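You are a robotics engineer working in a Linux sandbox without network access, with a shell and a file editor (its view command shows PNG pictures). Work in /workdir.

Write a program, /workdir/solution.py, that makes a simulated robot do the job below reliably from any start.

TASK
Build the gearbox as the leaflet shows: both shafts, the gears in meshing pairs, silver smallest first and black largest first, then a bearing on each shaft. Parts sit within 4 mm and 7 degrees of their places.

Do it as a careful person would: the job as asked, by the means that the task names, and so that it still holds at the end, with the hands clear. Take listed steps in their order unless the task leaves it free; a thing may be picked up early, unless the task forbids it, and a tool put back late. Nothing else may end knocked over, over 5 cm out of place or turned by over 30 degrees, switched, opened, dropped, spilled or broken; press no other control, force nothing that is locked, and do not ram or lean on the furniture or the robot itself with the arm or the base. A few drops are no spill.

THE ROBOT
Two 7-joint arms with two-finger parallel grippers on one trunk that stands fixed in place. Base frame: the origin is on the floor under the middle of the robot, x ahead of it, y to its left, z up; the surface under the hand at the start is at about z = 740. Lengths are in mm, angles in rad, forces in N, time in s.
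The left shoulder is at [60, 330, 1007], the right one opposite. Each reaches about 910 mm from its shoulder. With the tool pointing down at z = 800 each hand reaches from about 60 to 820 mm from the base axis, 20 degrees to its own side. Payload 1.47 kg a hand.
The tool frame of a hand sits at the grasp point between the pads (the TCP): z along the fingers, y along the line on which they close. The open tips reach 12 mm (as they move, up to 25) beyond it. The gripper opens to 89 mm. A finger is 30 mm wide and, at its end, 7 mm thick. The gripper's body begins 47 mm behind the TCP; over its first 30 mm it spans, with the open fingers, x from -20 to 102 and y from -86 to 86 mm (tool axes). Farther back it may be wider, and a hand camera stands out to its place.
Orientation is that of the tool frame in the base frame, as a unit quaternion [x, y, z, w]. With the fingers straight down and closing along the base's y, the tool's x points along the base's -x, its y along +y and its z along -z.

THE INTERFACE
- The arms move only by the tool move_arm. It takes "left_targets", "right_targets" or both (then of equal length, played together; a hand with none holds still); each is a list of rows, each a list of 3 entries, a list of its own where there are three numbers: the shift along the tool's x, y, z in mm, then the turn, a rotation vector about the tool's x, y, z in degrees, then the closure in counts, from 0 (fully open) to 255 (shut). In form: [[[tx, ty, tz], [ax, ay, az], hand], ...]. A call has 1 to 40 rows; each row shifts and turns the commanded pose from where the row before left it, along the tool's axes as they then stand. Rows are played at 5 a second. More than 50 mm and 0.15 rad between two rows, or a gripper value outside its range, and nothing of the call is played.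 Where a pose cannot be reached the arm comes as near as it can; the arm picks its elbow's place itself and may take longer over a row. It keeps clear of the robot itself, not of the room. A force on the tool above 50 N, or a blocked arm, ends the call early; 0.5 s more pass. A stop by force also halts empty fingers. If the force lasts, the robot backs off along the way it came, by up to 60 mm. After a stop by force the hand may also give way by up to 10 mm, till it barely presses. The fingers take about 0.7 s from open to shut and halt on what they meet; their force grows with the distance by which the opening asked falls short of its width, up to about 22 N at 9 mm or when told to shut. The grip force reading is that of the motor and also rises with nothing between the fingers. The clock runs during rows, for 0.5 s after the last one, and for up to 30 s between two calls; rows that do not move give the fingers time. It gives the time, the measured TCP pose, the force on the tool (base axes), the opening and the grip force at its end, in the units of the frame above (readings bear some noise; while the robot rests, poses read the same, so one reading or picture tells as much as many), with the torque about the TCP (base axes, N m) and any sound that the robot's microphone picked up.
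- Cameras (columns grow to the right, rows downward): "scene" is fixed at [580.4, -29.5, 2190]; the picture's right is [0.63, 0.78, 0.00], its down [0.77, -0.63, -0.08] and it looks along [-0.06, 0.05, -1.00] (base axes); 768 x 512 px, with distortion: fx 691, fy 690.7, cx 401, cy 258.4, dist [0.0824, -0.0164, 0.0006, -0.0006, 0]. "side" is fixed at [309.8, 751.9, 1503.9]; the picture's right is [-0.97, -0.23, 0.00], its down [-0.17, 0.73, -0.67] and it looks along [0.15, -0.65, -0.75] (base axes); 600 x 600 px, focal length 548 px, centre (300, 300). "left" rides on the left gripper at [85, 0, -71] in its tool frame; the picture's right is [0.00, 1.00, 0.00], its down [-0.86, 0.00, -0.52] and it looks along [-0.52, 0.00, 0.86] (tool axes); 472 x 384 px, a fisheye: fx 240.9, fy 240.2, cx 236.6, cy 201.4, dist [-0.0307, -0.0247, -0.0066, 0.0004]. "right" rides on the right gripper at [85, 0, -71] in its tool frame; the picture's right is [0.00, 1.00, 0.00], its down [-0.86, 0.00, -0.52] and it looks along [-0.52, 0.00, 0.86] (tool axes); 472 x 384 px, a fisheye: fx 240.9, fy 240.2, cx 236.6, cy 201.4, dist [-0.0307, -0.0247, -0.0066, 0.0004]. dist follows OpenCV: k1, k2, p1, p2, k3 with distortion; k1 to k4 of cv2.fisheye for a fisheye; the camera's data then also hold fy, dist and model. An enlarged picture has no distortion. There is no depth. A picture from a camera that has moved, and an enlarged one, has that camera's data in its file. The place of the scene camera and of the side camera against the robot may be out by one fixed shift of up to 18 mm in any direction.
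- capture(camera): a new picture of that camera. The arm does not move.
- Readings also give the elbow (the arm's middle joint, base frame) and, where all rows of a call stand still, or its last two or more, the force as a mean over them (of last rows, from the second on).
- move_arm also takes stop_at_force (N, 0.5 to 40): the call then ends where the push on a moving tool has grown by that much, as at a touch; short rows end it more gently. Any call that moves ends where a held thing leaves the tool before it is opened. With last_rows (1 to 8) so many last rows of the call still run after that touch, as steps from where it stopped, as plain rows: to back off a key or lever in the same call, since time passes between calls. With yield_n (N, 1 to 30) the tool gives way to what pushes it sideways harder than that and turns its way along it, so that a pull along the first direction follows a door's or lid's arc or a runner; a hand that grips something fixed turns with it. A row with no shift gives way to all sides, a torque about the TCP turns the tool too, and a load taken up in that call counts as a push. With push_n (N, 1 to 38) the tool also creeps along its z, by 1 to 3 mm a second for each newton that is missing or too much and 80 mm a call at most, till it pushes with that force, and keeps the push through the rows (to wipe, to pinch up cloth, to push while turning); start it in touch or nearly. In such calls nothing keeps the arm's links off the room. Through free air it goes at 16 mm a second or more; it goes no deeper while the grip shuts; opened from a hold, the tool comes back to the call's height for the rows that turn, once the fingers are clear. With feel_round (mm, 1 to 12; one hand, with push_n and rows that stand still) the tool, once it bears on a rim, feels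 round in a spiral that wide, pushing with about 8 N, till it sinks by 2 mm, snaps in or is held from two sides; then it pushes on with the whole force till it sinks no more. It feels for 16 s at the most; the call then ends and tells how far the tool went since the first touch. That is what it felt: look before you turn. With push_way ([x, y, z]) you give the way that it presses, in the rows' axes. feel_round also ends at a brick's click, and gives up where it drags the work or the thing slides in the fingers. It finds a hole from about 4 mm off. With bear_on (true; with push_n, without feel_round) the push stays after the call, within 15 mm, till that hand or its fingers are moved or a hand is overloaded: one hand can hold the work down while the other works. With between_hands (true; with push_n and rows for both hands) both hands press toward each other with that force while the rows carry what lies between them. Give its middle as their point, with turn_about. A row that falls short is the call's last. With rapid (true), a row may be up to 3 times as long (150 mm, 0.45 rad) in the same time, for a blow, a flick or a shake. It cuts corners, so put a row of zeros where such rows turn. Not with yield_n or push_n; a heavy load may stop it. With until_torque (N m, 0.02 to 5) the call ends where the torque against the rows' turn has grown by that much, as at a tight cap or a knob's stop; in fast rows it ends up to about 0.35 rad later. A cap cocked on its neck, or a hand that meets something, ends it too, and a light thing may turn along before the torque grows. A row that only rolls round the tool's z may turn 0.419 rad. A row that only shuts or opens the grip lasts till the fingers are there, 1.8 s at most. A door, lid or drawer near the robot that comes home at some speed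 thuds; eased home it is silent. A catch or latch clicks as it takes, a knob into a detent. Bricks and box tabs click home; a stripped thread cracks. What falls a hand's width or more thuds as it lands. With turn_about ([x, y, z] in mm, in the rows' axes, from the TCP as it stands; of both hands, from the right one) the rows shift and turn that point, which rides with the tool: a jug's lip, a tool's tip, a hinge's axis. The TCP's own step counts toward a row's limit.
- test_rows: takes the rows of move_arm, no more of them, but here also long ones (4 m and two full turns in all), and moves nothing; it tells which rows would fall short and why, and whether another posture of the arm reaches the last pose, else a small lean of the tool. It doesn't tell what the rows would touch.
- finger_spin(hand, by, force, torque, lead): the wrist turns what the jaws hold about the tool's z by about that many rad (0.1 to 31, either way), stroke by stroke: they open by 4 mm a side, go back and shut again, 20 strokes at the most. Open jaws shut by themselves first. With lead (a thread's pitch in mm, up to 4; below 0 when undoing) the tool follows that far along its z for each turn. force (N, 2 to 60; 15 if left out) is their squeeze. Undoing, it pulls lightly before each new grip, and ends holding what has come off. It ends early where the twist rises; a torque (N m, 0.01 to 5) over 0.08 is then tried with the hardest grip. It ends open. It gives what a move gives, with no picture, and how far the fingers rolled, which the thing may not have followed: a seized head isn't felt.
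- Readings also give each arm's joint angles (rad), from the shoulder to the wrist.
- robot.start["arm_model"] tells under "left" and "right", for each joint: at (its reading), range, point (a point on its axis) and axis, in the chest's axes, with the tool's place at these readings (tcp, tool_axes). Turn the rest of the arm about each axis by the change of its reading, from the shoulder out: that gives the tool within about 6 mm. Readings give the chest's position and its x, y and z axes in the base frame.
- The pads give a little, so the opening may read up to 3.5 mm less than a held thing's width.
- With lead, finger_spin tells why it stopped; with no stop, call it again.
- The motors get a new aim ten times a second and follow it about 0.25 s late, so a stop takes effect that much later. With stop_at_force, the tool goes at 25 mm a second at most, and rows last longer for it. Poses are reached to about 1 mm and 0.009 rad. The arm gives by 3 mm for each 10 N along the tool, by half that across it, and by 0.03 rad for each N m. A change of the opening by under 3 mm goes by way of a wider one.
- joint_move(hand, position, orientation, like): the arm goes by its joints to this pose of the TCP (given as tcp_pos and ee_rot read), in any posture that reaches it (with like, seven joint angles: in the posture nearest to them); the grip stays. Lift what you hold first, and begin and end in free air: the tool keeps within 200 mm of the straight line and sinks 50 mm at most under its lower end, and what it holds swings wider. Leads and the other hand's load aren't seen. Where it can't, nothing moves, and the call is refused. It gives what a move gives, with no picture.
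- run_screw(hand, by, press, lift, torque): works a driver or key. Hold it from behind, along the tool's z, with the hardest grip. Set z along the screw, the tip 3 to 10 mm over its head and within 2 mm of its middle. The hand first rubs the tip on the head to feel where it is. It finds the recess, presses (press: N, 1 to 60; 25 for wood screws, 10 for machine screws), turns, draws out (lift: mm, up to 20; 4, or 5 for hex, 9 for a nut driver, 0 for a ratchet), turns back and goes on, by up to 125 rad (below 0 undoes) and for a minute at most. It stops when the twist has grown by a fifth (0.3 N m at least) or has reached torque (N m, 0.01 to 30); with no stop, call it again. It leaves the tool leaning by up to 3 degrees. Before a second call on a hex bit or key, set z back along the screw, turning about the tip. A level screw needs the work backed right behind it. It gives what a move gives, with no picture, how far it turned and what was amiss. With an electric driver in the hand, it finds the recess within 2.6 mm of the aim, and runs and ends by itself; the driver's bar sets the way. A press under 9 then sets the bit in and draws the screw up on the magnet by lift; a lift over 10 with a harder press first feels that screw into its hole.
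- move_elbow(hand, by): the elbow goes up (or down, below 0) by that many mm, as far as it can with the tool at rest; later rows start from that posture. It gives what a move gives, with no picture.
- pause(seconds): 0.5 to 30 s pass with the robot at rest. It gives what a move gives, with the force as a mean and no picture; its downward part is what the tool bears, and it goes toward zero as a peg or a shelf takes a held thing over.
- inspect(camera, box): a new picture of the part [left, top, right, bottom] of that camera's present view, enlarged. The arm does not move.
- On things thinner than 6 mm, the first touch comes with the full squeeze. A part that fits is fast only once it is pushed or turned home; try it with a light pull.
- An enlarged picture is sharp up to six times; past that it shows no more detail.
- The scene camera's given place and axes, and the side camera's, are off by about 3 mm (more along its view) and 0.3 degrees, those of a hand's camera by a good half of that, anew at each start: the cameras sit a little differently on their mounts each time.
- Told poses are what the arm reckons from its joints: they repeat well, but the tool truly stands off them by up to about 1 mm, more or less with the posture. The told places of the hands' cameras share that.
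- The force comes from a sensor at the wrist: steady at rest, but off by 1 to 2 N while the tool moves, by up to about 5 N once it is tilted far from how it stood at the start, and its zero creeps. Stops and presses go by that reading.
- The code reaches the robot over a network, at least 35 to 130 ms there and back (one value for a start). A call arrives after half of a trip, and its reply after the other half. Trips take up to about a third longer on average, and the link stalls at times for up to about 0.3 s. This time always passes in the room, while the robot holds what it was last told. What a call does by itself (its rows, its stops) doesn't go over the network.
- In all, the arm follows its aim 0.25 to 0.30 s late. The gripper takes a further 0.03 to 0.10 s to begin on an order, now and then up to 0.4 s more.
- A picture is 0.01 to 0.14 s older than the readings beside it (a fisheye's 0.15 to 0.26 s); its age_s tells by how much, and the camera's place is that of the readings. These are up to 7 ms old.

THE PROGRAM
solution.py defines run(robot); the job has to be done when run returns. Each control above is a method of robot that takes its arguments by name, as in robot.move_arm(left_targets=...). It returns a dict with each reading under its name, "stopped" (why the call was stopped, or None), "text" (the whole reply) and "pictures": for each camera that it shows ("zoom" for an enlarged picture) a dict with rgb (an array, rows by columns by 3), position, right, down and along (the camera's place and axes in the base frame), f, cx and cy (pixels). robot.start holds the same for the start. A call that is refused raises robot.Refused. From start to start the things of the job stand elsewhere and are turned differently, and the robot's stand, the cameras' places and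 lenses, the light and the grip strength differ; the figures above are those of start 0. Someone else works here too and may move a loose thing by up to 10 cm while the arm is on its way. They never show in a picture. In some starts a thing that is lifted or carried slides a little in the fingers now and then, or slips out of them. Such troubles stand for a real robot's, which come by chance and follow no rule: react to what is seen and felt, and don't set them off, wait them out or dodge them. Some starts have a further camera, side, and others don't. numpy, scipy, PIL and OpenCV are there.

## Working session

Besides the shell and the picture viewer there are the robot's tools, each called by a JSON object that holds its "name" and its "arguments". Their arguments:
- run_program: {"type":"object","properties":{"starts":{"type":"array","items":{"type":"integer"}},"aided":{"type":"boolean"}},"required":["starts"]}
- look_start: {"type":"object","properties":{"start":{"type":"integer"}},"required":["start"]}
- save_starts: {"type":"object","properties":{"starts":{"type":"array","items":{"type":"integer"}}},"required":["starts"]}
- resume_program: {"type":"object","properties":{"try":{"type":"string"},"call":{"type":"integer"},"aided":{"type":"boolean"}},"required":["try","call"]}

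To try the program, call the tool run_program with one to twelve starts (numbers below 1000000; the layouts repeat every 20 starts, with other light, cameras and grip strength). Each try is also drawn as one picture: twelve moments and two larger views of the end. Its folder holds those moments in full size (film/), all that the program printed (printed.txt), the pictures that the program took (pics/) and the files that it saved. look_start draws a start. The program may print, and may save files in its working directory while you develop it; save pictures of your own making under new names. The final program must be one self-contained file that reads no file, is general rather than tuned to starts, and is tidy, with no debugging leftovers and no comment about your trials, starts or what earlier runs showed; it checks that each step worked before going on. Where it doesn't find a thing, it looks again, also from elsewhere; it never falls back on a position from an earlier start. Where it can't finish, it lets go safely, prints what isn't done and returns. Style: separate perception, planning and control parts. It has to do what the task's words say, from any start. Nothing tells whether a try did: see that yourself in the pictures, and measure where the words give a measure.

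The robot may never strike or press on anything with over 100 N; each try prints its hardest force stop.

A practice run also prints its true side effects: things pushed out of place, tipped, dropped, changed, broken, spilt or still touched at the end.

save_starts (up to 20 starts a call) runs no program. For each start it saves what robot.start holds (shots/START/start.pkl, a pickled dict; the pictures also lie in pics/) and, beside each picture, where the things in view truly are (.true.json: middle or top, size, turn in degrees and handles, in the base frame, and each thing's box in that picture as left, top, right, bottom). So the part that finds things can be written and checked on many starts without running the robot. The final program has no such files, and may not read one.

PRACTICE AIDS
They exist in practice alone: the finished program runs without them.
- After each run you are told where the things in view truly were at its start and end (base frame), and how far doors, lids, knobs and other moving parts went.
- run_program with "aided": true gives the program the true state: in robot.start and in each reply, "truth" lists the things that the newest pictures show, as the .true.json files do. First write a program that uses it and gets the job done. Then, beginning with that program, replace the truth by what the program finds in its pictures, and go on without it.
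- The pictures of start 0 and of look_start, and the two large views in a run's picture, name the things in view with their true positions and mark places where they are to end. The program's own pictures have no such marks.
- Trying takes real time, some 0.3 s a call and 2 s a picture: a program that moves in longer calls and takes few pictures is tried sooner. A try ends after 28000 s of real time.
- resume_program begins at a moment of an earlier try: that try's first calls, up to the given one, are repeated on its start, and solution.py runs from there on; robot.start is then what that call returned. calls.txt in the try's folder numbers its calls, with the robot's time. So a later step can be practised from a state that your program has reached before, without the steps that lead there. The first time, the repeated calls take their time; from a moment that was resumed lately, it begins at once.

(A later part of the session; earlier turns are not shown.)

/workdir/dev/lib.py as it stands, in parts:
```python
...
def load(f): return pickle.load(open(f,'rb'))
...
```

```bash
cd /workdir; ls shots | head -50; ls shots/11 shots/11/pics; python3 - <<'E'
import json,glob
f=sorted(glob.glob('shots/11/pics/*scene*.true.json'))[0]
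d=json.load(open(f))
for t in (d if isinstance(d,list) else d.get('things',d)): print(t)
E
cat dev/lib.py; cat /tmp/t5.py | head -40
```

```text
0
1
10
11
12
13
14
15
16
17
18
19
2
3
4
5
6
7
8
9
shots/11:
pics
start.pkl

shots/11/pics:
000_left.json
000_left.png
000_left.true.json
000_right.json
000_right.png
000_right.true.json
000_scene.json
000_scene.png
000_scene.true.json
000_side.json
000_side.png
000_side.true.json
{'name': 'crankcase half', 'centre': [569.0, -148.0, 768.0], 'size': [256.0, 140.0, 56.0], 'yaw': -81.0, 'tilt': 0, 'foot_top_z': [740.0, 796.0], 'box': [358, 183, 508, 281]}
{'name': 'main shaft', 'centre': [578.0, 137.0, 805.0], 'size': [20.0, 20.0, 108.0], 'yaw': -90.0, 'tilt': 0, 'foot_top_z': [751.0, 859.0], 'box': [284, 163, 294, 179]}
{'name': 'smallest silver gear', 'centre': [526.0, 273.0, 747.0], 'size': [29.0, 30.0, 14.0], 'yaw': -90.0, 'tilt': 0, 'foot_top_z': [740.0, 754.0], 'box': [203, 174, 218, 190]}
{'name': 'small silver gear', 'centre': [467.0, 185.0, 754.0], 'size': [36.0, 36.0, 14.0], 'yaw': 123.0, 'tilt': 35, 'foot_top_z': [734.0, 773.0], 'box': [229, 212, 247, 232]}
{'name': 'large silver gear', 'centre': [423.0, -208.0, 747.0], 'size': [41.0, 42.0, 14.0], 'yaw': 7.0, 'tilt': 0, 'foot_top_z': [740.0, 754.0], 'box': [430, 303, 456, 329]}
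{'name': 'largest silver gear', 'centre': [382.0, 131.0, 756.0], 'size': [48.0, 47.0, 14.0], 'yaw': -128.0, 'tilt': 0, 'foot_top_z': [749.0, 763.0], 'box': [231, 259, 260, 287]}
{'name': 'ball bearing', 'centre': [628.0, 108.0, 751.0], 'size': [32.0, 32.0, 10.0], 'yaw': -42.0, 'tilt': 24, 'foot_top_z': [737.0, 765.0], 'box': [306, 155, 324, 169]}
{'name': 'lay shaft', 'centre': [583.0, -449.0, 800.0], 'size': [20.0, 20.0, 98.0], 'yaw': -94.0, 'tilt': 0, 'foot_top_z': [751.0, 849.0], 'box': [607, 251, 631, 277]}
{'name': 'largest black gear', 'centre': [407.0, -340.0, 756.0], 'size': [57.0, 58.0, 14.0], 'yaw': -44.0, 'tilt': 0, 'foot_top_z': [749.0, 763.0], 'box': [500, 332, 537, 369]}
{'name': 'large black gear', 'centre': [366.0, -118.0, 747.0], 'size': [52.0, 52.0, 14.0], 'yaw': -23.0, 'tilt': 0, 'foot_top_z': [740.0, 754.0], 'box': [364, 315, 396, 346]}
{'name': 'small black gear', 'centre': [498.0, -551.0, 747.0], 'size': [45.0, 46.0, 14.0], 'yaw': -172.0, 'tilt': 0, 'foot_top_z': [740.0, 754.0], 'box': [645, 329, 676, 357]}
{'name': 'smallest black gear', 'centre': [546.0, -401.0, 756.0], 'size': [40.0, 39.0, 14.0], 'yaw': -1.0, 'tilt': 0, 'foot_top_z': [749.0, 763.0], 'box': [564, 274, 589, 298]}
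{'name': 'ball bearing', 'centre': [584.0, -533.0, 745.0], 'size': [32.0, 32.0, 10.0], 'yaw': -16.0, 'tilt': 0, 'foot_top_z': [740.0, 750.0], 'box': [648, 283, 670, 303]}
{'name': 'main shaft board', 'centre': [490.0, 95.0, 755.0], 'size': [170.0, 260.0, 31.0], 'yaw': -90.0, 'tilt': 0, 'foot_top_z': [740.0, 771.0], 'box': [215, 160, 363, 310]}
{'name': 'pebble', 'centre': [612.0, 247.0, 742.0], 'size': [16.0, 13.0, 8.0], 'yaw': -40.0, 'tilt': 25, 'foot_top_z': [734.0, 749.0]}
{'name': 'sweet wrapper', 'centre': [633.0, 259.0, 740.0], 'corners': [[655.0, 262.0, 740.0], [617.0, 274.0, 740.0], [611.0, 256.0, 740.0], [649.0, 245.0, 740.0]], 'top_z': 740.0, 'own_corners': [[611.0, 256.0, 740.0], [649.0, 245.0, 740.0], [655.0, 262.0, 740.0], [617.0, 274.0, 740.0]], 'lies_open': 1.0}
import sys,pickle,glob,time,os,json
PIXEL=float(os.environ.get('PIXEL',0.5))
for _f in sorted(glob.glob('/workdir/src/[a-z]_*.py')): exec(compile(open(_f).read(),_f,'exec'))
from PIL import Image
np.set_printoptions(precision=2,suppress=True,linewidth=200)
def load(f): return pickle.load(open(f,'rb'))
def draw(view,edges,pose,scale=1,col=(0,255,0),im=None):
    if im is None: im=cv2.resize(view.picture['rgb'],None,fx=scale,fy=scale,interpolation=cv2.INTER_CUBIC)
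    for u in (view.project(pose.apply(edges[:,:3]))+0.5)*scale-0.5:
        x,y=int(round(u[0])),int(round(u[1]))
        if 0<=x<im.shape[1] and 0<=y<im.shape[0]: im[y,x]=col
    return im
def sheet(ims,cols,f='/tmp/m.png'):
    h=max(i.shape[0] for i in ims); w=max(i.shape[1] for i in ims)
    ims=[np.pad(i,((0,h-i.shape[0]),(0,w-i.shape[1]),(0,0))) for i in ims]
    while len(ims)%cols: ims.append(ims[0]*0)
    Image.fromarray(np.vstack([np.hstack(ims[i:i+cols]) for i in range(0,len(ims),cols)])).save(f)
def rect(view,pose,xs,ys,z):
    P=np.stack(np.broadcast_arrays(xs[None,:],ys[:,None],z),-1).astype(float)
    return sample(view.rgb,view.project(pose.apply(P)))
CAL=load('/workdir/dev/cal.pkl')
def hview(s,name):
    p=load(f'/workdir/runs/009_start{s}/{name}.pkl')
    d=[np.linalg.norm(np.array(p['position'])-p['last'][h+'_tcp_pos']) for h in('left','right')]
    h=('left','right')[int(np.argmin(d))]
    return View(p,Pose(*CAL[s,h]))
def hovers(word):
    for s in (2,6,8,11,14,19):
        for i,t in enumerate(load(f'/workdir/runs/009_start{s}/truth.pkl')):
            if word in t['name'] and 'board' not in t['name'] and 'leaflet' not in t['name'] and os.path.exists(f'/workdir/runs/009_start{s}/p{i}_hover.pkl'): yield s,i,t
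def sviews(s):
    run=f'/workdir/runs/009_start{s}/'; T=load(run+'truth.pkl')
    sv=View(load(run+'scene.pkl')); tiles=[View(load(f)) for f in sorted(glob.glob(run+'tile*.pkl'))]
    case=find_case([sv]+tiles,(200,-400),(750,400),(0,1))
    shift=np.array(T[0]['centre'])-case.apply([-22.3,0,-8])
    return [View(v.picture,Pose(v.camera.axes.T@shift)) for v in [sv]+tiles],T
def pload(f):
    j=json.load(open(f[:-4]+'.json')); j['rgb']=np.array(Image.open(f).convert('RGB')); return j
exec(open('/workdir/dev/lib.py').read())
b=Bench(case=Pose(np.array([450.,0,776]),yawed(1.5)),leaflet=Pose(np.array([650.,90,740])))
for kind,pose in ((SILVER_GEARS[0],Pose(np.array([400.,300,747]))),(BLACK_GEARS[3],Pose(np.array([400.,300,752]),turn([0.3,0,0]))),(SHAFTS[0],Pose(np.array([400.,300,771]))),(SHAFTS[1],Pose(np.array([400.,300,750]),turn([0,1.617,0]))),(BEARING,Pose(np.array([400.,300,756]),turn([0,1.5,0])))):
    t=time.time(); g=plan_grasps(Sighting(kind,pose,1),740,b.obstacles(),lambda p:0.0); g.sort(key=lambda x:x[0])
    print(kind.name,len(g),'%.1fs'%(time.time()-t))
    for c,p in g[:3]:
        h=p.inverse()*pose; print('   %.1f'%c,p.place,'tilt %.0f'%np.degrees(p.tilt),'held',h.place,h.axis)
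    step=[s for s in STEPS if s.kind is kind][0]
    b.built={s:Pose(np.zeros(3)) for s in STEPS[:STEPS.index(step)]}
    for c,p in g[:2]:
        h=between_pads(p.inverse()*pose)
        t=time.time(); f=sorted(plan_fits(step,h,b),key=lambda x:x[0]); print('  fits',len(f),[('%.1f'%c,p.place,round(np.degrees(p.tilt))) for c,p in f[:2]],'%.1fs'%(time.time()-t))
    t=time.time(); f=sorted(plan_set_downs(kind,h,np.array([430.,230,751]),b.obstacles()),key=lambda x:x[0]); print('  downs',len(f),[('%.1f'%c,p.place,round(np.degrees(p.tilt))) for c,p in f[:2]],'%.1fs'%(time.time()-t))
    b.built={}
```

```bash
cd /workdir; python3 - <<'E'
import json,glob,numpy as np
for s in range(20):
    d=json.load(open(f'shots/{s}/pics/000_scene.true.json'))
    d=d if isinstance(d,list) else d.get('things')
    c=d[0]; y=np.radians(c['yaw']); u=np.array([np.cos(y),np.sin(y)])
    m=np.array(c['centre'][:2])+22.3*u; l=m+40*u
    L=np.array([60,330]); R=np.array([60,-330])
    n=np.linalg.norm
    print(s,'main',m.round(),'L %d %d R %d %d'%(n(m-L),n(l-L),n(m-R),n(l-R)),end=' | ')
    for t in d[1:]:
        if ('gear' in t['name'] or 'shaft' in t['name'] or 'bearing' in t['name']) and 'board' not in t['name']:
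            p=np.array(t['centre'][:2]); seat=l if ('black' in t['name'] or 'lay' in t['name']) else m
            a=max(n(p-L),n(seat-L)); b=max(n(p-R),n(seat-R))
            if min(a,b)>640: print(t['name'],'L(%d,%d) R(%d,%d);'%(n(p-L),n(seat-L),n(p-R),n(seat-R)),end=' ')
    print()
E
python3 - <<'E'
import pickle,numpy as np
d=pickle.load(open('/workdir/shots/11/start.pkl','rb'))
print(d['arm_model'])
E
```

```text
0 main [500.  68.] L 511 488 R 593 617 | ball bearing L(887,511) R(650,593); 
1 main [434. -65.] L 543 575 R 457 438 | 
2 main [388.  21.] L 450 419 R 480 505 | 
3 main [412.  36.] L 458 483 R 507 477 | 
4 main [463. -43.] L 549 578 R 494 473 | ball bearing L(774,549) R(651,494); 
5 main [410. -32.] L 503 533 R 459 434 | gearbox leaflet L(667,503) R(780,459); 
6 main [423. -72.] L 542 570 R 445 421 | gearbox leaflet L(682,542) R(769,445); 
7 main [418. -46.] L 519 536 R 456 494 | 
8 main [ 432. -196.] L 644 673 R 395 377 | main shaft L(506,644) R(661,395); large silver gear L(286,644) R(658,395); gearbox leaflet L(780,644) R(753,395); 
9 main [ 521. -162.] L 674 704 R 490 479 | main shaft L(552,674) R(697,490); small silver gear L(401,674) R(699,490); ball bearing L(516,674) R(799,490); 
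10 main [381. -75.] L 516 521 R 409 449 | gearbox leaflet L(702,516) R(726,409); 
11 main [ 572. -170.] L 716 748 R 536 532 | main shaft L(552,716) R(697,536); smallest silver gear L(469,716) R(762,536); small silver gear L(432,716) R(656,536); ball bearing L(609,716) R(717,536); 
12 main [510. -82.] L 610 638 R 513 495 | ball bearing L(647,610) R(673,513); 
13 main [558.   4.] L 594 572 R 599 621 | ball bearing L(799,594) R(670,599); 
14 main [489. -89.] L 599 624 R 492 529 | 
15 main [410. -39.] L 508 469 R 455 462 | 
16 main [469.  80.] L 479 503 R 579 553 | gearbox leaflet L(684,479) R(894,579); 
17 main [464.  11.] L 514 540 R 528 503 | 
18 main [ 452. -117.] L 594 624 R 446 427 | 
19 main [460. -82.] L 574 603 R 470 450 | gearbox leaflet L(725,574) R(804,470); 
{'left': {'at': [0.47665, -0.08308, 0.04695, 2.00818, 0.00401, 1.21702, -2.61974], 'range': [[-3.05433, 3.05433], [-2.02458, 2.05949], [-3.05433, 3.05433], [-0.05236, 3.15905], [-3.05433, 3.05433], [-1.65806, 3.10669], [-3.05433, 3.05433]], 'point': [[60.0, 330.0, 0.0], [60.0, 330.0, 0.0], [38.4, 341.2, 292.0], [83.7, 315.0, 296.3], [385.3, 141.1, 250.2], [385.3, 141.1, 250.2], [451.1, 103.2, 153.2]], 'axis': [[0.0, 0.0, -1.0], [0.4588, 0.8885, 0.0], [0.0738, -0.0381, -0.9965], [0.4999, 0.8661, 0.0039], [-0.8129, 0.4677, 0.3469], [0.4987, 0.8668, 0.0001], [0.0004, -0.0003, 1.0]], 'slides': [False, False, False, False, False, False, False], 'tcp': [451.0, 103.3, 3.4], 'tool_axes': [[-1.0, 0.0003, 0.0004], [0.0003, 1.0, 0.0003], [-0.0004, 0.0003, -1.0]]}, 'right': {'at': [1.3343, -0.7676, -0.78034, 2.04745, -0.51382, 1.67953, -2.48709], 'range': [[-3.05433, 3.05433], [-2.02458, 2.05949], [-3.05433, 3.05433], [-0.05236, 3.15905], [-3.05433, 3.05433], [-1.65806, 3.10669], [-3.05433, 3.05433]], 'point': [[60.0, -330.0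, 0.0], [60.0, -330.0, 0.0], [12.3, -527.8, 210.8], [54.5, -510.3, 236.8], [342.1, -337.8, 340.9], [342.1, -337.8, 340.9], [402.4, -291.6, 243.9]], 'axis': [[0.0, 0.0, 1.0], [-0.9722, 0.2343, 0.0], [-0.1627, -0.675, 0.7196], [-0.5723, 0.6587, 0.4885], [0.7888, 0.605, 0.1083], [-0.6086, 0.7935, -0.0001], [-0.0001, -0.0002, -1.0]], 'slides': [False, False, False, False, False, False, False], 'tcp': [402.4, -291.6, 94.1], 'tool_axes': [[-1.0, 0.0002, 0.0001], [0.0002, 1.0, -0.0002], [-0.0001, -0.0002, -1.0]]}}
```

```bash
cd /workdir; grep -n "met something" -B6 runs/016_start10/log.txt | cut -c1-260; grep -n "laid down" -B22 runs/016_start10/log.txt | cut -c1-220; grep -h "stopped in row" runs/015_start4*/log.txt | awk '{print $NF}' | sort | uniq -c | sort -rn | head -3; grep -c "met something" runs/015_start4*/log.txt
```

```text
89-  search_closely TRUTH [([429.0, -196.0, 749.0], 93, 23.0)]
90-  find <lay shaft [ 438.91 -222.84  751.  ] tilt 87.1 yaw -170.5 sc 0.48>
91-  choose 108 options, best 60.2, took 60.2
92-  play r t176 n39 <[ 411.9  -148.78  825.83] tilt 33.3 yaw -70.0> err [-0.7  -0.32 -0.73]/0.3 j7 2.44 el 1288 F [ 0. -0.  0.] op 28.4 
93-  approach [<[ 424.14 -182.34  771.52] tilt 33.3 yaw -70.0>, <lay shaft [ 438.91 -222.84  751.  ] tilt 87.1 yaw -170.5 sc 0.48>] w 12+16
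94-  play r t177 n17 <[ 424.14 -182.34  771.52] tilt 33.3 yaw -70.0> err [-11.34  31.54  50.98]/0.5 j7 2.44 el 1286 F [-1.  0.  2.] op 28.4 stopped in row 4 (right hand): changed by as much as was asked; the commanded pose now lies on the row's lin
95:  !! pick Setback('the fingers met something on the way to the lay shaft')
--
117-  search_closely TRUTH [([429.0, -196.0, 749.0], 93, 23.0)]
118-  find <lay shaft [ 438.68 -223.02  750.84] tilt 87.1 yaw 35.8 sc 0.52>
119-  choose 109 options, best 71.9, took 71.9
120-  play r t252 n39 <[ 411.88 -148.98  825.75] tilt 33.3 yaw -70.1> err [-0.78 -0.02  0.15]/0.3 j7 2.41 el 1288 F [-0.  0.  0.] op 28.0 
121-  approach [<[ 424.01 -182.51  771.41] tilt 33.3 yaw -70.1>, <lay shaft [ 438.68 -223.02  750.84] tilt 87.1 yaw 35.8 sc 0.52>] w 12+16
122-  play r t253 n18 <[ 424.01 -182.51  771.41] tilt 33.3 yaw -70.1> err [-10.41  32.21  50.59]/0.6 j7 2.40 el 1287 F [-0. -0.  2.] op 28.0 stopped in row 5 (right hand): changed by as much as was asked; the commanded pose now lies on the row's lin
123:  !! pick Setback('the fingers met something on the way to the lay shaft')
      6 li
      3 lin
      1 line
runs/015_start40/log.txt:0
runs/015_start41/log.txt:0
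runs/015_start42/log.txt:0
runs/015_start43/log.txt:0
runs/015_start44/log.txt:0
runs/015_start45/log.txt:7
runs/015_start46/log.txt:0
runs/015_start47/log.txt:0
runs/015_start48/log.txt:0
runs/015_start49/log.txt:0
```

```bash
cd /workdir; sed -n 123,215p runs/016_start10/log.txt | grep -v "look_at\|parts_on" | cut -c1-240; grep -n "met something" -B2 runs/015_start45/log.txt | cut -c1-250 | head -30
```

```text
  !! pick Setback('the fingers met something on the way to the lay shaft')
  play r t255 n6 <[ 408.93 -137.4   905.  ] tilt 33.3 yaw -70.1> err [-0.63 -0.3   0.2 ]/0.4 j7 2.29 el 1299 F [-0.  0.  0.] op 28.0 
  play r t261 n28 <[ 428.82 -195.79  905.  ] tilt 0.0 yaw 90.0> err [ 0.28 -0.21 -0.2 ]/0.3 j7 -1.17 el 1304 F [-0.  1.  0.] op 88.8 
  play r t266 n6 <[ 428.94 -151.4   915.  ] tilt 0.0 yaw 90.0> err [-0.44 -0.1  -0.2 ]/0.3 j7 -1.09 el 1304 F [-0.  0.  0.] op 88.8 
  play r t270 n15 <[ 473.94 -196.4   915.  ] tilt 0.0 yaw 0.0> err [0.46 0.6  0.  ]/0.3 j7 0.32 el 1301 F [-0.  1.  0.] op 88.8 
  play r t274 n15 <[ 428.94 -241.4   915.  ] tilt 0.0 yaw -90.0> err [-0.14 -0.4  -0.3 ]/0.2 j7 1.86 el 1304 F [-0.  0.  0.] op 88.8 
  play r t282 n35 <[ 385.47 -184.75  915.  ] tilt 0.0 yaw 165.0> err [-0.07 -0.75  0.6 ]/0.1 j7 -2.18 el 1288 F [-0.  0.  0.] op 88.8 
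  search_closely lay shaft at [ 428.94 -196.4   748.83] -> <lay shaft [ 438.65 -222.97  750.86] tilt 87.0 yaw -175.0 sc 0.54>  of [<lay shaft [ 438.65 -222.97  750.86] tilt 87.0 yaw -175.0 sc 0.54>, <lay shaft [ 397.42 -272.02  752.68] tilt
  search_closely TRUTH [([429.0, -196.0, 749.0], 93, 23.0)]
  examine TRUTH [([429.0, -196.0, 749.0], 93, 23.0)]
  find <lay shaft [ 438.65 -222.97  750.86] tilt 87.0 yaw -175.0 sc 0.54>
  choose 107 options, best 79.2, took 79.2
  play r t316 n17 <[ 440.89 -229.18  825.81] tilt 33.1 yaw 109.8> err [ 0.41  0.18 -0.41]/0.3 j7 -2.07 el 1270 F [-0.  1.  0.] op 27.6 
  approach [<[ 428.87 -195.83  771.33] tilt 33.1 yaw 109.8>, <lay shaft [ 438.65 -222.97  750.86] tilt 87.0 yaw -175.0 sc 0.54>] w 12+16
  play r t320 n17 <[ 428.87 -195.83  771.33] tilt 33.1 yaw 109.8> err [-0.77  0.33 -0.93]/0.2 j7 -2.00 el 1248 F [-0.  1.  0.] op 27.6 
  play r t321 n1 <[ 428.87 -195.83  771.33] tilt 33.1 yaw 109.8> err [-0.87  0.33 -0.93]/0.2 j7 -2.00 el 1248 F [-1.  0. -0.] op 14.8 
  play r t322 n4 <[ 428.87 -195.83  783.33] tilt 33.1 yaw 109.8> err [-0.27  0.33 -1.33]/0.2 j7 -2.02 el 1255 F [-0.  0. -1.] op 14.8 
  play r t324 n4 <[ 428.87 -195.83  813.33] tilt 33.1 yaw 109.8> err [-0.47 -0.17 -0.93]/0.2 j7 -2.03 el 1269 F [-0.  1. -1.] op 14.8 
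  pick <[-35.35   0.     0.35] tilt 54.0 yaw -18.8>
  play r t327 n11 <[ 360.6  -305.44 1010.  ] tilt 0.0 yaw 105.0> err [ 0.7  -0.06  0.1 ]/0.2 j7 -1.41 el 1257 F [ 0.  0. -1.] op 14.8 
  play r t330 n12 <[ 410.6  -355.46  838.84] tilt 34.4 yaw 120.0> err [-0.5   0.66  0.06]/0.2 j7 -2.19 el 1247 F [-0.  1. -1.] op 14.8 
  play r t335 n24 <[ 410.6  -355.46  767.84] tilt 34.4 yaw 120.0> err [-0.   -0.04 11.46]/0.2 j7 -2.17 el 1222 F [-0.  0. -1.] op 14.8 stopped in row 22 (right hand): changed by as much as was asked; the commanded pose now lies on the row's
  play r t336 n1 <[ 410.6 -355.5  779.3] tilt 34.4 yaw 120.0> err [ 0.   0.  -0.1]/0.2 j7 -2.17 el 1222 F [-0.  1. -0.] op 30.8 
  set_down done
  play r t338 n7 <[ 417.66 -367.72  905.  ] tilt 34.4 yaw 120.0> err [ 0.14 -0.28  0.  ]/0.2 j7 -2.21 el 1263 F [-0.  1.  0.] op 30.8 
  play r t340 n8 <[ 410.6  -355.44  905.  ] tilt 0.0 yaw 120.0> err [0.   0.04 0.7 ]/0.4 j7 -1.81 el 1281 F [0. 1. 0.] op 88.8 
  examine nothing at <lay shaft [ 410.6  -355.44  751.  ] tilt 0.0 yaw 0.0 sc 1.00>
  examine TRUTH [([403.0, -359.0, 758.0], 93, -165.0)]
  play r t346 n6 <[ 410.6  -355.44 1010.  ] tilt 0.0 yaw 120.0> err [ 0.5  -0.16  0.  ]/0.4 j7 -1.81 el 1272 F [-0.  0.  0.] op 88.8 
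  play r t355 n17 <[ 454.06 -343.8   915.  ] tilt 0.0 yaw 15.0> err [-0.46  0.4  -0.1 ]/0.5 j7 -0.19 el 1303 F [-0.  0.  0.] op 88.8 
  play r t359 n15 <[ 422.24 -398.91  915.  ] tilt 0.0 yaw -75.0> err [-0.44 -0.09 -0.5 ]/0.3 j7 1.24 el 1301 F [0. 1. 0.] op 88.8 
  play r t362 n13 <[ 371.62 -377.94  915.  ] tilt 0.0 yaw -150.0> err [ 0.58 -0.16  0.3 ]/0.4 j7 2.54 el 1290 F [0. 1. 0.] op 88.8 
  play r t370 n35 <[ 398.95 -311.98  915.  ] tilt 0.0 yaw 105.0> err [-0.05 -0.72 -0.4 ]/0.2 j7 -1.34 el 1267 F [0. 0. 0.] op 88.8 
  search_closely lay shaft at [ 410.6  -355.44  780.  ] -> <lay shaft [ 416.37 -384.81  759.77] tilt 85.8 yaw 53.6 sc 0.51>  of [<lay shaft [ 416.37 -384.81  759.77] tilt 85.8 yaw 53.6 sc 0.51>, <lay shaft [ 381.54 -317.15  747.29] tilt 57.
  search_closely TRUTH [([403.0, -359.0, 758.0], 93, -165.0)]
  find <lay shaft [ 416.37 -384.81  759.77] tilt 85.8 yaw 53.6 sc 0.51>
  choose 96 options, best 55.6, took 55.6
  play r t407 n32 <[ 373.03 -302.21  825.11] tilt 46.1 yaw -62.3> err [-0.53 -0.39 -0.01]/0.3 j7 2.50 el 1304 F [ 0. -0.  1.] op 28.4 
  approach [<[ 394.79 -343.68  780.04] tilt 46.1 yaw -62.3>, <lay shaft [ 416.37 -384.81  759.77] tilt 85.8 yaw 53.6 sc 0.51>] w 12+16
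  play r t411 n17 <[ 394.79 -343.68  780.04] tilt 46.1 yaw -62.3> err [ 1.21 -0.42  0.16]/0.3 j7 2.66 el 1295 F [ 0. -0.  0.] op 28.4 
  play r t412 n1 <[ 394.79 -343.68  780.04] tilt 46.1 yaw -62.3> err [ 0.41 -0.12  0.26]/0.3 j7 2.66 el 1295 F [ 0. -0.  1.] op 14.8 
  play r t414 n4 <[ 394.79 -343.68  792.04] tilt 46.1 yaw -62.3> err [ 0.41 -0.62 -0.54]/0.3 j7 2.61 el 1299 F [ 0. -0. -0.] op 14.8 
  play r t415 n4 <[ 394.79 -343.68  822.04] tilt 46.1 yaw -62.3> err [ 0.81 -0.32 -0.04]/0.3 j7 2.48 el 1304 F [ 0. -0. -0.] op 14.8 
  pick <[17.13  0.   47.52] tilt 48.0 yaw -12.5>
  play r t420 n22 <[433.67 -67.97 905.  ] tilt 48.0 yaw -35.9> err [-0.07 -0.03 -0.1 ]/0.2 j7 0.65 el 1256 F [-1.  0. -2.] op 14.8 
  see_held <lay shaft [413.88 -54.22 860.77] tilt 1.1 yaw -35.9 sc 0.23>
  measure_held <[17.13  0.   47.52] tilt 48.0 yaw -12.5>
  play r t422 n4 <[433.67 -67.97 905.  ] tilt 48.0 yaw -35.9> err [ 0.03 -0.03  0.  ]/0.2 j7 0.65 el 1256 F [-0.  1. -2.] op 14.8 
  play r t425 n12 <[433.67 -67.97 845.51] tilt 48.0 yaw -35.9> err [-0.27  0.37  0.29]/0.1 j7 0.58 el 1239 F [-0.  0. -2.] op 14.8 
  play r t428 n13 <[433.67 -67.97 820.81] tilt 48.0 yaw -35.9> err [ 0.33 -0.13  0.29]/0.1 j7 0.55 el 1229 F [ 0.  1. -0.] op 14.4 
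  play r t430 n1 <[433.67 -67.97 820.81] tilt 48.0 yaw -35.9> err [ 0.13 -0.33  0.19]/0.1 j7 0.54 el 1229 F [-1.  0. -0.] op 22.8 
  play r t431 n5 <[433.67 -67.97 905.  ] tilt 48.0 yaw -35.9> err [ 0.23 -0.33  0.4 ]/0.1 j7 0.65 el 1256 F [-0.  0. -1.] op 22.8 
  play r t434 n10 <[414.33 -53.96 905.  ] tilt 0.0 yaw -30.0> err [ 0.27 -0.44 -0.3 ]/0.4 j7 1.18 el 1300 F [0. 0. 1.] op 88.8 
  look_wide v049
  find_case_again <[380.84 -75.28 776.  ] tilt 0.0 yaw 32.5>
  see_fitted <lay shaft [414.35 -53.78 776.14] tilt 0.2 yaw -30.2 sc 0.52>
  check OK lay shaft on the lay seat <[414.35 -53.78 776.14] tilt 0.2 yaw -30.2> off [-0.24  0.03  0.14] cpu 239 mem 314
  play r t438 n18 <[ 200. -630. 1030.] tilt 0.0 yaw -30.0> err [ 1.1 -0.4  0.1]/0.1 j7 0.12 el 1189 F [0. 0. 1.] op 88.8 
  play l t442 n14 <[329.35 216.31 905.  ] tilt 0.0 yaw -105.0> err [-1.85 -0.11 -0.8 ]/0.2 j7 -0.61 el 1133 F [-0. -0.  0.] op 88.8 
  examine TRUTH [([326.0, 216.0, 756.0], 0, 41.0)]
  find <smallest silver gear [326.11 215.62 756.  ] tilt 0.0 yaw -97.8 sc 0.83>
  choose 538 options, best 21.9, took 21.9
  play l t449 n8 <[326.02 209.62 841.03] tilt 0.0 yaw -90.9> err [-0.02  0.68  0.17]/0.3 j7 -0.93 el 1290 F [-0. -0.  0.] op 46.0 
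  choose 538 options, best 16.9, took 16.9
  approach [<[326.05 209.63 776.03] tilt 0.0 yaw -90.8>, <smallest silver gear [326.13 215.63 756.  ] tilt 0.0 yaw -97.7 sc 0.78>] w 30+16
  play l t455 n18 <[326.05 209.63 776.03] tilt 0.0 yaw -90.8> err [-0.05  0.17 -0.83]/0.4 j7 -0.99 el 1303 F [-0.  0.  0.] op 46.0 
  play l t456 n1 <[326.05 209.63 776.03] tilt 0.0 yaw -90.8> err [-0.05 -0.03 -0.73]/0.4 j7 -0.99 el 1303 F [ 0. -0.  0.] op 29.2 
  play l t457 n4 <[326.05 209.63 806.03] tilt 0.0 yaw -90.8> err [-0.15  0.27 -0.13]/0.4 j7 -0.95 el 1299 F [ 0. -0. -0.] op 29.2 
  pick <[-6.   -0.   19.31] tilt 0.1 yaw 6.6>
  play l t461 n14 <[376.16 -79.08 905.3 ] tilt 0.1 yaw -141.0> err [-0.06 -0.72 -0.7 ]/0.3 j7 -1.67 el 1278 F [-0. -1.  0.] op 29.2 
182-  approach [<[291.16 -42.94 764.65] tilt 0.0 yaw -169.9>, <large black gear [291.16 -42.94 747.  ] tilt 0.0 yaw -162.4 sc 0.61>]
183-  play l t246 n17 <[291.16 -42.94 764.65] tilt 0.0 yaw -169.9> err [ 1.44 -0.96  4.65]/0.3 j7 -1.91 el 1275 F [-0.  0.  2.] op 68.2 stopped in row 17 (left hand): changed by as much as was asked; the commanded pose now lies on the row's lin
184:  !! pick Setback('the fingers met something on the way to the large black gear')
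--
327-  approach [<[ 237.42 -305.56  766.24] tilt 0.0 yaw -25.3>, <smallest black gear [ 233.36 -303.64  747.  ] tilt 0.0 yaw -45.3 sc 0.66>]
328-  play r t421 n17 <[ 237.42 -305.56  766.24] tilt 0.0 yaw -25.3> err [ 0.38 -0.24  4.66]/0.3 j7 1.33 el 1104 F [ 0. -0.  0.] op 55.6 stopped in row 17 (right hand): changed by as much as was asked; the commanded pose now lies on the row's li
329:  !! pick Setback('the fingers met something on the way to the smallest black gear')
--
340-  approach [<[ 237.06 -301.22  766.24] tilt 0.0 yaw 34.7>, <smallest black gear [ 233.36 -303.78  747.  ] tilt 0.0 yaw 14.7 sc 0.65>]
341-  play r t437 n18 <[ 237.06 -301.22  766.24] tilt 0.0 yaw 34.7> err [ 0.34 -0.58  4.46]/0.3 j7 0.31 el 1118 F [-1.  0.  3.] op 55.6 stopped in row 18 (right hand): changed by as much as was asked; the commanded pose now lies on the row's li
342:  !! pick Setback('the fingers met something on the way to the smallest black gear')
--
353-  approach [<[ 235.22 -307.65  766.24] tilt 0.0 yaw 115.3>, <smallest black gear [ 233.29 -303.59  747.  ] tilt 0.0 yaw 115.3 sc 0.64>]
354-  play r t452 n18 <[ 235.22 -307.65  766.24] tilt 0.0 yaw 115.3> err [ 0.18 -0.05  4.76]/0.3 j7 -1.11 el 1051 F [ 0.  0. -0.] op 55.6 stopped in row 18 (right hand): changed by as much as was asked; the commanded pose now lies on the row's li
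355:  !! pick Setback('the fingers met something on the way to the smallest black gear')
--
369-  approach [<[ 236.74 -300.95  766.24] tilt 0.0 yaw 34.7>, <smallest black gear [ 233.04 -303.52  747.  ] tilt 0.0 yaw 14.7 sc 0.65>]
370-  play r t468 n18 <[ 236.74 -300.95  766.24] tilt 0.0 yaw 34.7> err [-0.54  0.35  4.46]/0.3 j7 0.32 el 1103 F [-1.  0.  3.] op 55.6 stopped in row 18 (right hand): changed by as much as was asked; the commanded pose now lies on the row's li
371:  !! pick Setback('the fingers met something on the way to the smallest black gear')
--
383-  approach [<[ 237.19 -305.57  766.24] tilt 0.0 yaw -25.3>, <smallest black gear [ 233.12 -303.64  747.  ] tilt 0.0 yaw -25.3 sc 0.66>]
384-  play r t483 n18 <[ 237.19 -305.57  766.24] tilt 0.0 yaw -25.3> err [-0.19  0.07  4.96]/0.2 j7 1.34 el 1104 F [-0.  1.  1.] op 55.6 stopped in row 18 (right hand): changed by as much as was asked; the commanded pose now lies on the row's li
385:  !! pick Setback('the fingers met something on the way to the smallest black gear')
--
396-  approach [<[ 234.4  -299.3   766.24] tilt 0.0 yaw -105.4>, <smallest black gear [ 233.21 -303.64  747.  ] tilt 0.0 yaw -105.4 sc 0.60>]
397-  play r t499 n17 <[ 234.4  -299.3   766.24] tilt 0.0 yaw -105.4> err [0.7  0.2  4.66]/0.3 j7 2.79 el 1064 F [-0.  1.  1.] op 55.6 stopped in row 17 (right hand): changed by as much as was asked; the commanded pose now lies on the row's li
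398:  !! pick Setback('the fingers met something on the way to the smallest black gear')
```

```bash
cd /workdir; sed -n 315,328p runs/015_start45/log.txt | cut -c1-200; sed -n 398,425p runs/015_start45/log.txt | cut -c1-200; cat runs/015_start45/printed.txt | tail -20; python3 - <<'E'
import json
d=json.load(open('/workdir/shots/5/pics/000_scene.true.json'))
for t in (d if isinstance(d,list) else d.get('things',d)): print(t['name'],t['centre'],t.get('size'),t.get('yaw'),t.get('tilt'))
E
```

```text
  play l t409 n19 <[ 200.  630. 1030.] tilt 0.0 yaw 75.0> err [-1.2  0.1  0.4]/0.3 j7 0.60 el 1257 F [-0. -0. -0.] op 88.5 
  play r t412 n11 <[ 232.58 -301.72  905.  ] tilt 0.0 yaw -90.0> err [-0.68 -0.48 -1.3 ]/0.3 j7 1.89 el 1162 F [-0.  1.  0.] op 88.5 
  look_at v064
  parts_on [<smallest black gear [ 233.26 -303.39  747.  ] tilt 0.0 yaw -105.4 sc 0.60>]
  find <smallest black gear [ 233.26 -303.39  747.  ] tilt 0.0 yaw -85.5 sc 0.60>
  can_follow NO <[ 233.26 -303.39  766.24] tilt 0.0 yaw -5.5>
  can_follow NO <[ 233.26 -303.39  766.24] tilt 0.0 yaw 14.5>
  can_follow NO <[ 233.26 -303.39  766.24] tilt 0.0 yaw 174.5>
  choose 234 options, best 3.2, took 8.1
  play r t416 n15 <[ 237.32 -305.32  831.24] tilt 0.0 yaw -25.5> err [-0.02  0.22 -0.14]/0.2 j7 1.00 el 1170 F [ 0.  0. -0.] op 55.6 
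  look_at v065
  choose 234 options, best 2.6, took 3.0
  approach [<[ 237.42 -305.56  766.24] tilt 0.0 yaw -25.3>, <smallest black gear [ 233.36 -303.64  747.  ] tilt 0.0 yaw -45.3 sc 0.66>]
  play r t421 n17 <[ 237.42 -305.56  766.24] tilt 0.0 yaw -25.3> err [ 0.38 -0.24  4.66]/0.3 j7 1.33 el 1104 F [ 0. -0.  0.] op 55.6 stopped in row 17 (right hand): changed by as much as was asked; th
  !! pick Setback('the fingers met something on the way to the smallest black gear')
  play r t500 n1 <[ 235.1 -299.1  770.9] tilt 0.0 yaw -105.4> err [-0.2  0.  -0.9]/0.2 j7 2.79 el 1065 F [-0.  0.  0.] op 63.7 
  play r t502 n6 <[ 235.1 -299.1  905. ] tilt 0.0 yaw -105.4> err [-0.5  0.  -0.4]/0.2 j7 2.83 el 1048 F [0. 0. 0.] op 63.7 
  play r t505 n8 <[ 233.42 -303.3   905.  ] tilt 0.0 yaw -75.0> err [-0.02  0.1  -0.4 ]/0.2 j7 2.38 el 1010 F [-0.  0. -0.] op 88.9 
  look_at v076
  parts_on [<smallest black gear [ 233.38 -303.25  747.  ] tilt 0.0 yaw -105.3 sc 0.59>]
  find <smallest black gear [ 233.38 -303.25  747.  ] tilt 0.0 yaw -105.3 sc 0.59>
  can_follow NO <[ 233.38 -303.25  766.24] tilt 0.0 yaw -5.3>
  can_follow NO <[ 233.38 -303.25  766.24] tilt 0.0 yaw 14.7>
  can_follow NO <[ 233.38 -303.25  766.24] tilt 0.0 yaw 174.7>
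  choose 234 options, best 34.8, took 52.6
  play r t512 n18 <[ 266.13 -306.26  827.  ] tilt 28.6 yaw -5.3> err [ 0.27 -0.44 -0.  ]/0.1 j7 0.22 el 1301 F [-0.  0. -0.] op 55.6 
  look_at v077
  can_follow NO <[ 233.2  -303.7   766.24] tilt 0.0 yaw -5.6>
  choose 234 options, best 34.7, took 47.6
  approach [<[ 234.91 -303.87  769.96] tilt 28.6 yaw -5.6>, <smallest black gear [ 233.2 -303.7  747. ] tilt 0.0 yaw -5.6 sc 0.56>]
  play r t517 n18 <[ 234.91 -303.87  769.96] tilt 28.6 yaw -5.6> err [ 0.19 -0.43 -0.56]/0.2 j7 0.17 el 1302 F [ 0. -0.  0.] op 55.6 
  play r t519 n1 <[ 234.91 -303.87  769.96] tilt 28.6 yaw -5.6> err [ 0.19 -0.43 -0.46]/0.2 j7 0.17 el 1303 F [ 0.  0. -0.] op 39.2 
  play r t520 n4 <[ 234.91 -303.87  799.96] tilt 28.6 yaw -5.6> err [-0.21  0.37 -0.76]/0.2 j7 0.24 el 1301 F [ 1.  0. -1.] op 39.2 
  pick <[ 9.1  -0.   20.67] tilt 28.7 yaw -0.1>
  play r t525 n22 <[410.44 -74.04 905.  ] tilt 28.7 yaw -87.3> err [ 0.36  0.14 -0.3 ]/0.3 j7 1.50 el 1304 F [-0.  0. -1.] op 39.2 
  look_at v078
  see_held <smallest black gear [410.89 -72.06 881.89] tilt 0.4 yaw -86.0 sc 0.39>
  measure_held <[ 9.24 -0.2  20.94] tilt 28.7 yaw -22.6>
  play r t527 n4 <[410.19 -74.06 905.  ] tilt 28.7 yaw -87.2> err [ 0.61  0.16 -0.3 ]/0.4 j7 1.50 el 1304 F [-0.  0. -0.] op 39.2 
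  play r t528 n4 <[410.19 -74.06 888.8 ] tilt 28.7 yaw -87.2> err [-1.29 -0.84  0.1 ]/0.4 j7 1.45 el 1304 F [-0.  0. -0.] op 39.2 
  play r t532 n15 <[410.19 -74.06 851.1 ] tilt 28.7 yaw -87.2> err [0.11 0.66 0.4 ]/0.4 j7 1.32 el 1300 F [-0. -0. -0.] op 39.2 
  play r t533 n1 <[410.19 -74.06 851.1 ] tilt 28.7 yaw -87.2> err [0.31 1.46 0.3 ]/0.3 j7 1.32 el 1300 F [0. 0. 0.] op 47.2 
large black gear on the lay seat: the fingers met something on the way to the large black gear
smallest black gear on the lay seat: the fingers met something on the way to the smallest black gear
smallest black gear on the lay seat: the fingers met something on the way to the smallest black gear
smallest black gear on the lay seat: the fingers met something on the way to the smallest black gear
smallest black gear on the lay seat: the fingers met something on the way to the smallest black gear
smallest black gear on the lay seat: the fingers met something on the way to the smallest black gear
smallest black gear on the lay seat: the fingers met something on the way to the smallest black gear
The gearbox is built.
crankcase half [410.0, -10.0, 768.0] [256.0, 140.0, 56.0] -90.0 0
main shaft [478.0, 287.0, 805.0] [20.0, 20.0, 108.0] -90.0 0
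smallest silver gear [391.0, 273.0, 756.0] [29.0, 30.0, 14.0] -151.0 0
small silver gear [378.0, 379.0, 747.0] [36.0, 36.0, 14.0] -67.0 0
large silver gear [250.0, 98.0, 747.0] [41.0, 42.0, 14.0] 3.0 0
largest silver gear [282.0, 344.0, 751.0] [48.0, 47.0, 14.0] 81.0 14
ball bearing [554.0, 109.0, 745.0] [32.0, 32.0, 10.0] 15.0 0
lay shaft [472.0, -297.0, 800.0] [20.0, 20.0, 98.0] -91.0 0
largest black gear [400.0, -301.0, 756.0] [57.0, 58.0, 14.0] -101.0 0
large black gear [291.0, -43.0, 747.0] [52.0, 52.0, 14.0] 33.0 0
small black gear [412.0, -410.0, 747.0] [45.0, 46.0, 14.0] -61.0 0
smallest black gear [233.0, -303.0, 747.0] [40.0, 39.0, 14.0] -65.0 0
ball bearing [581.0, -178.0, 745.0] [32.0, 32.0, 10.0] 166.0 0
main shaft board [390.0, 245.0, 755.0] [170.0, 260.0, 31.0] -90.0 0
lay shaft board [385.0, -254.0, 755.0] [170.0, 260.0, 31.0] -91.0 0
gearbox leaflet [695.0, 124.0, 873.0] [420.0, 193.0, 265.0] -91.0 0
```

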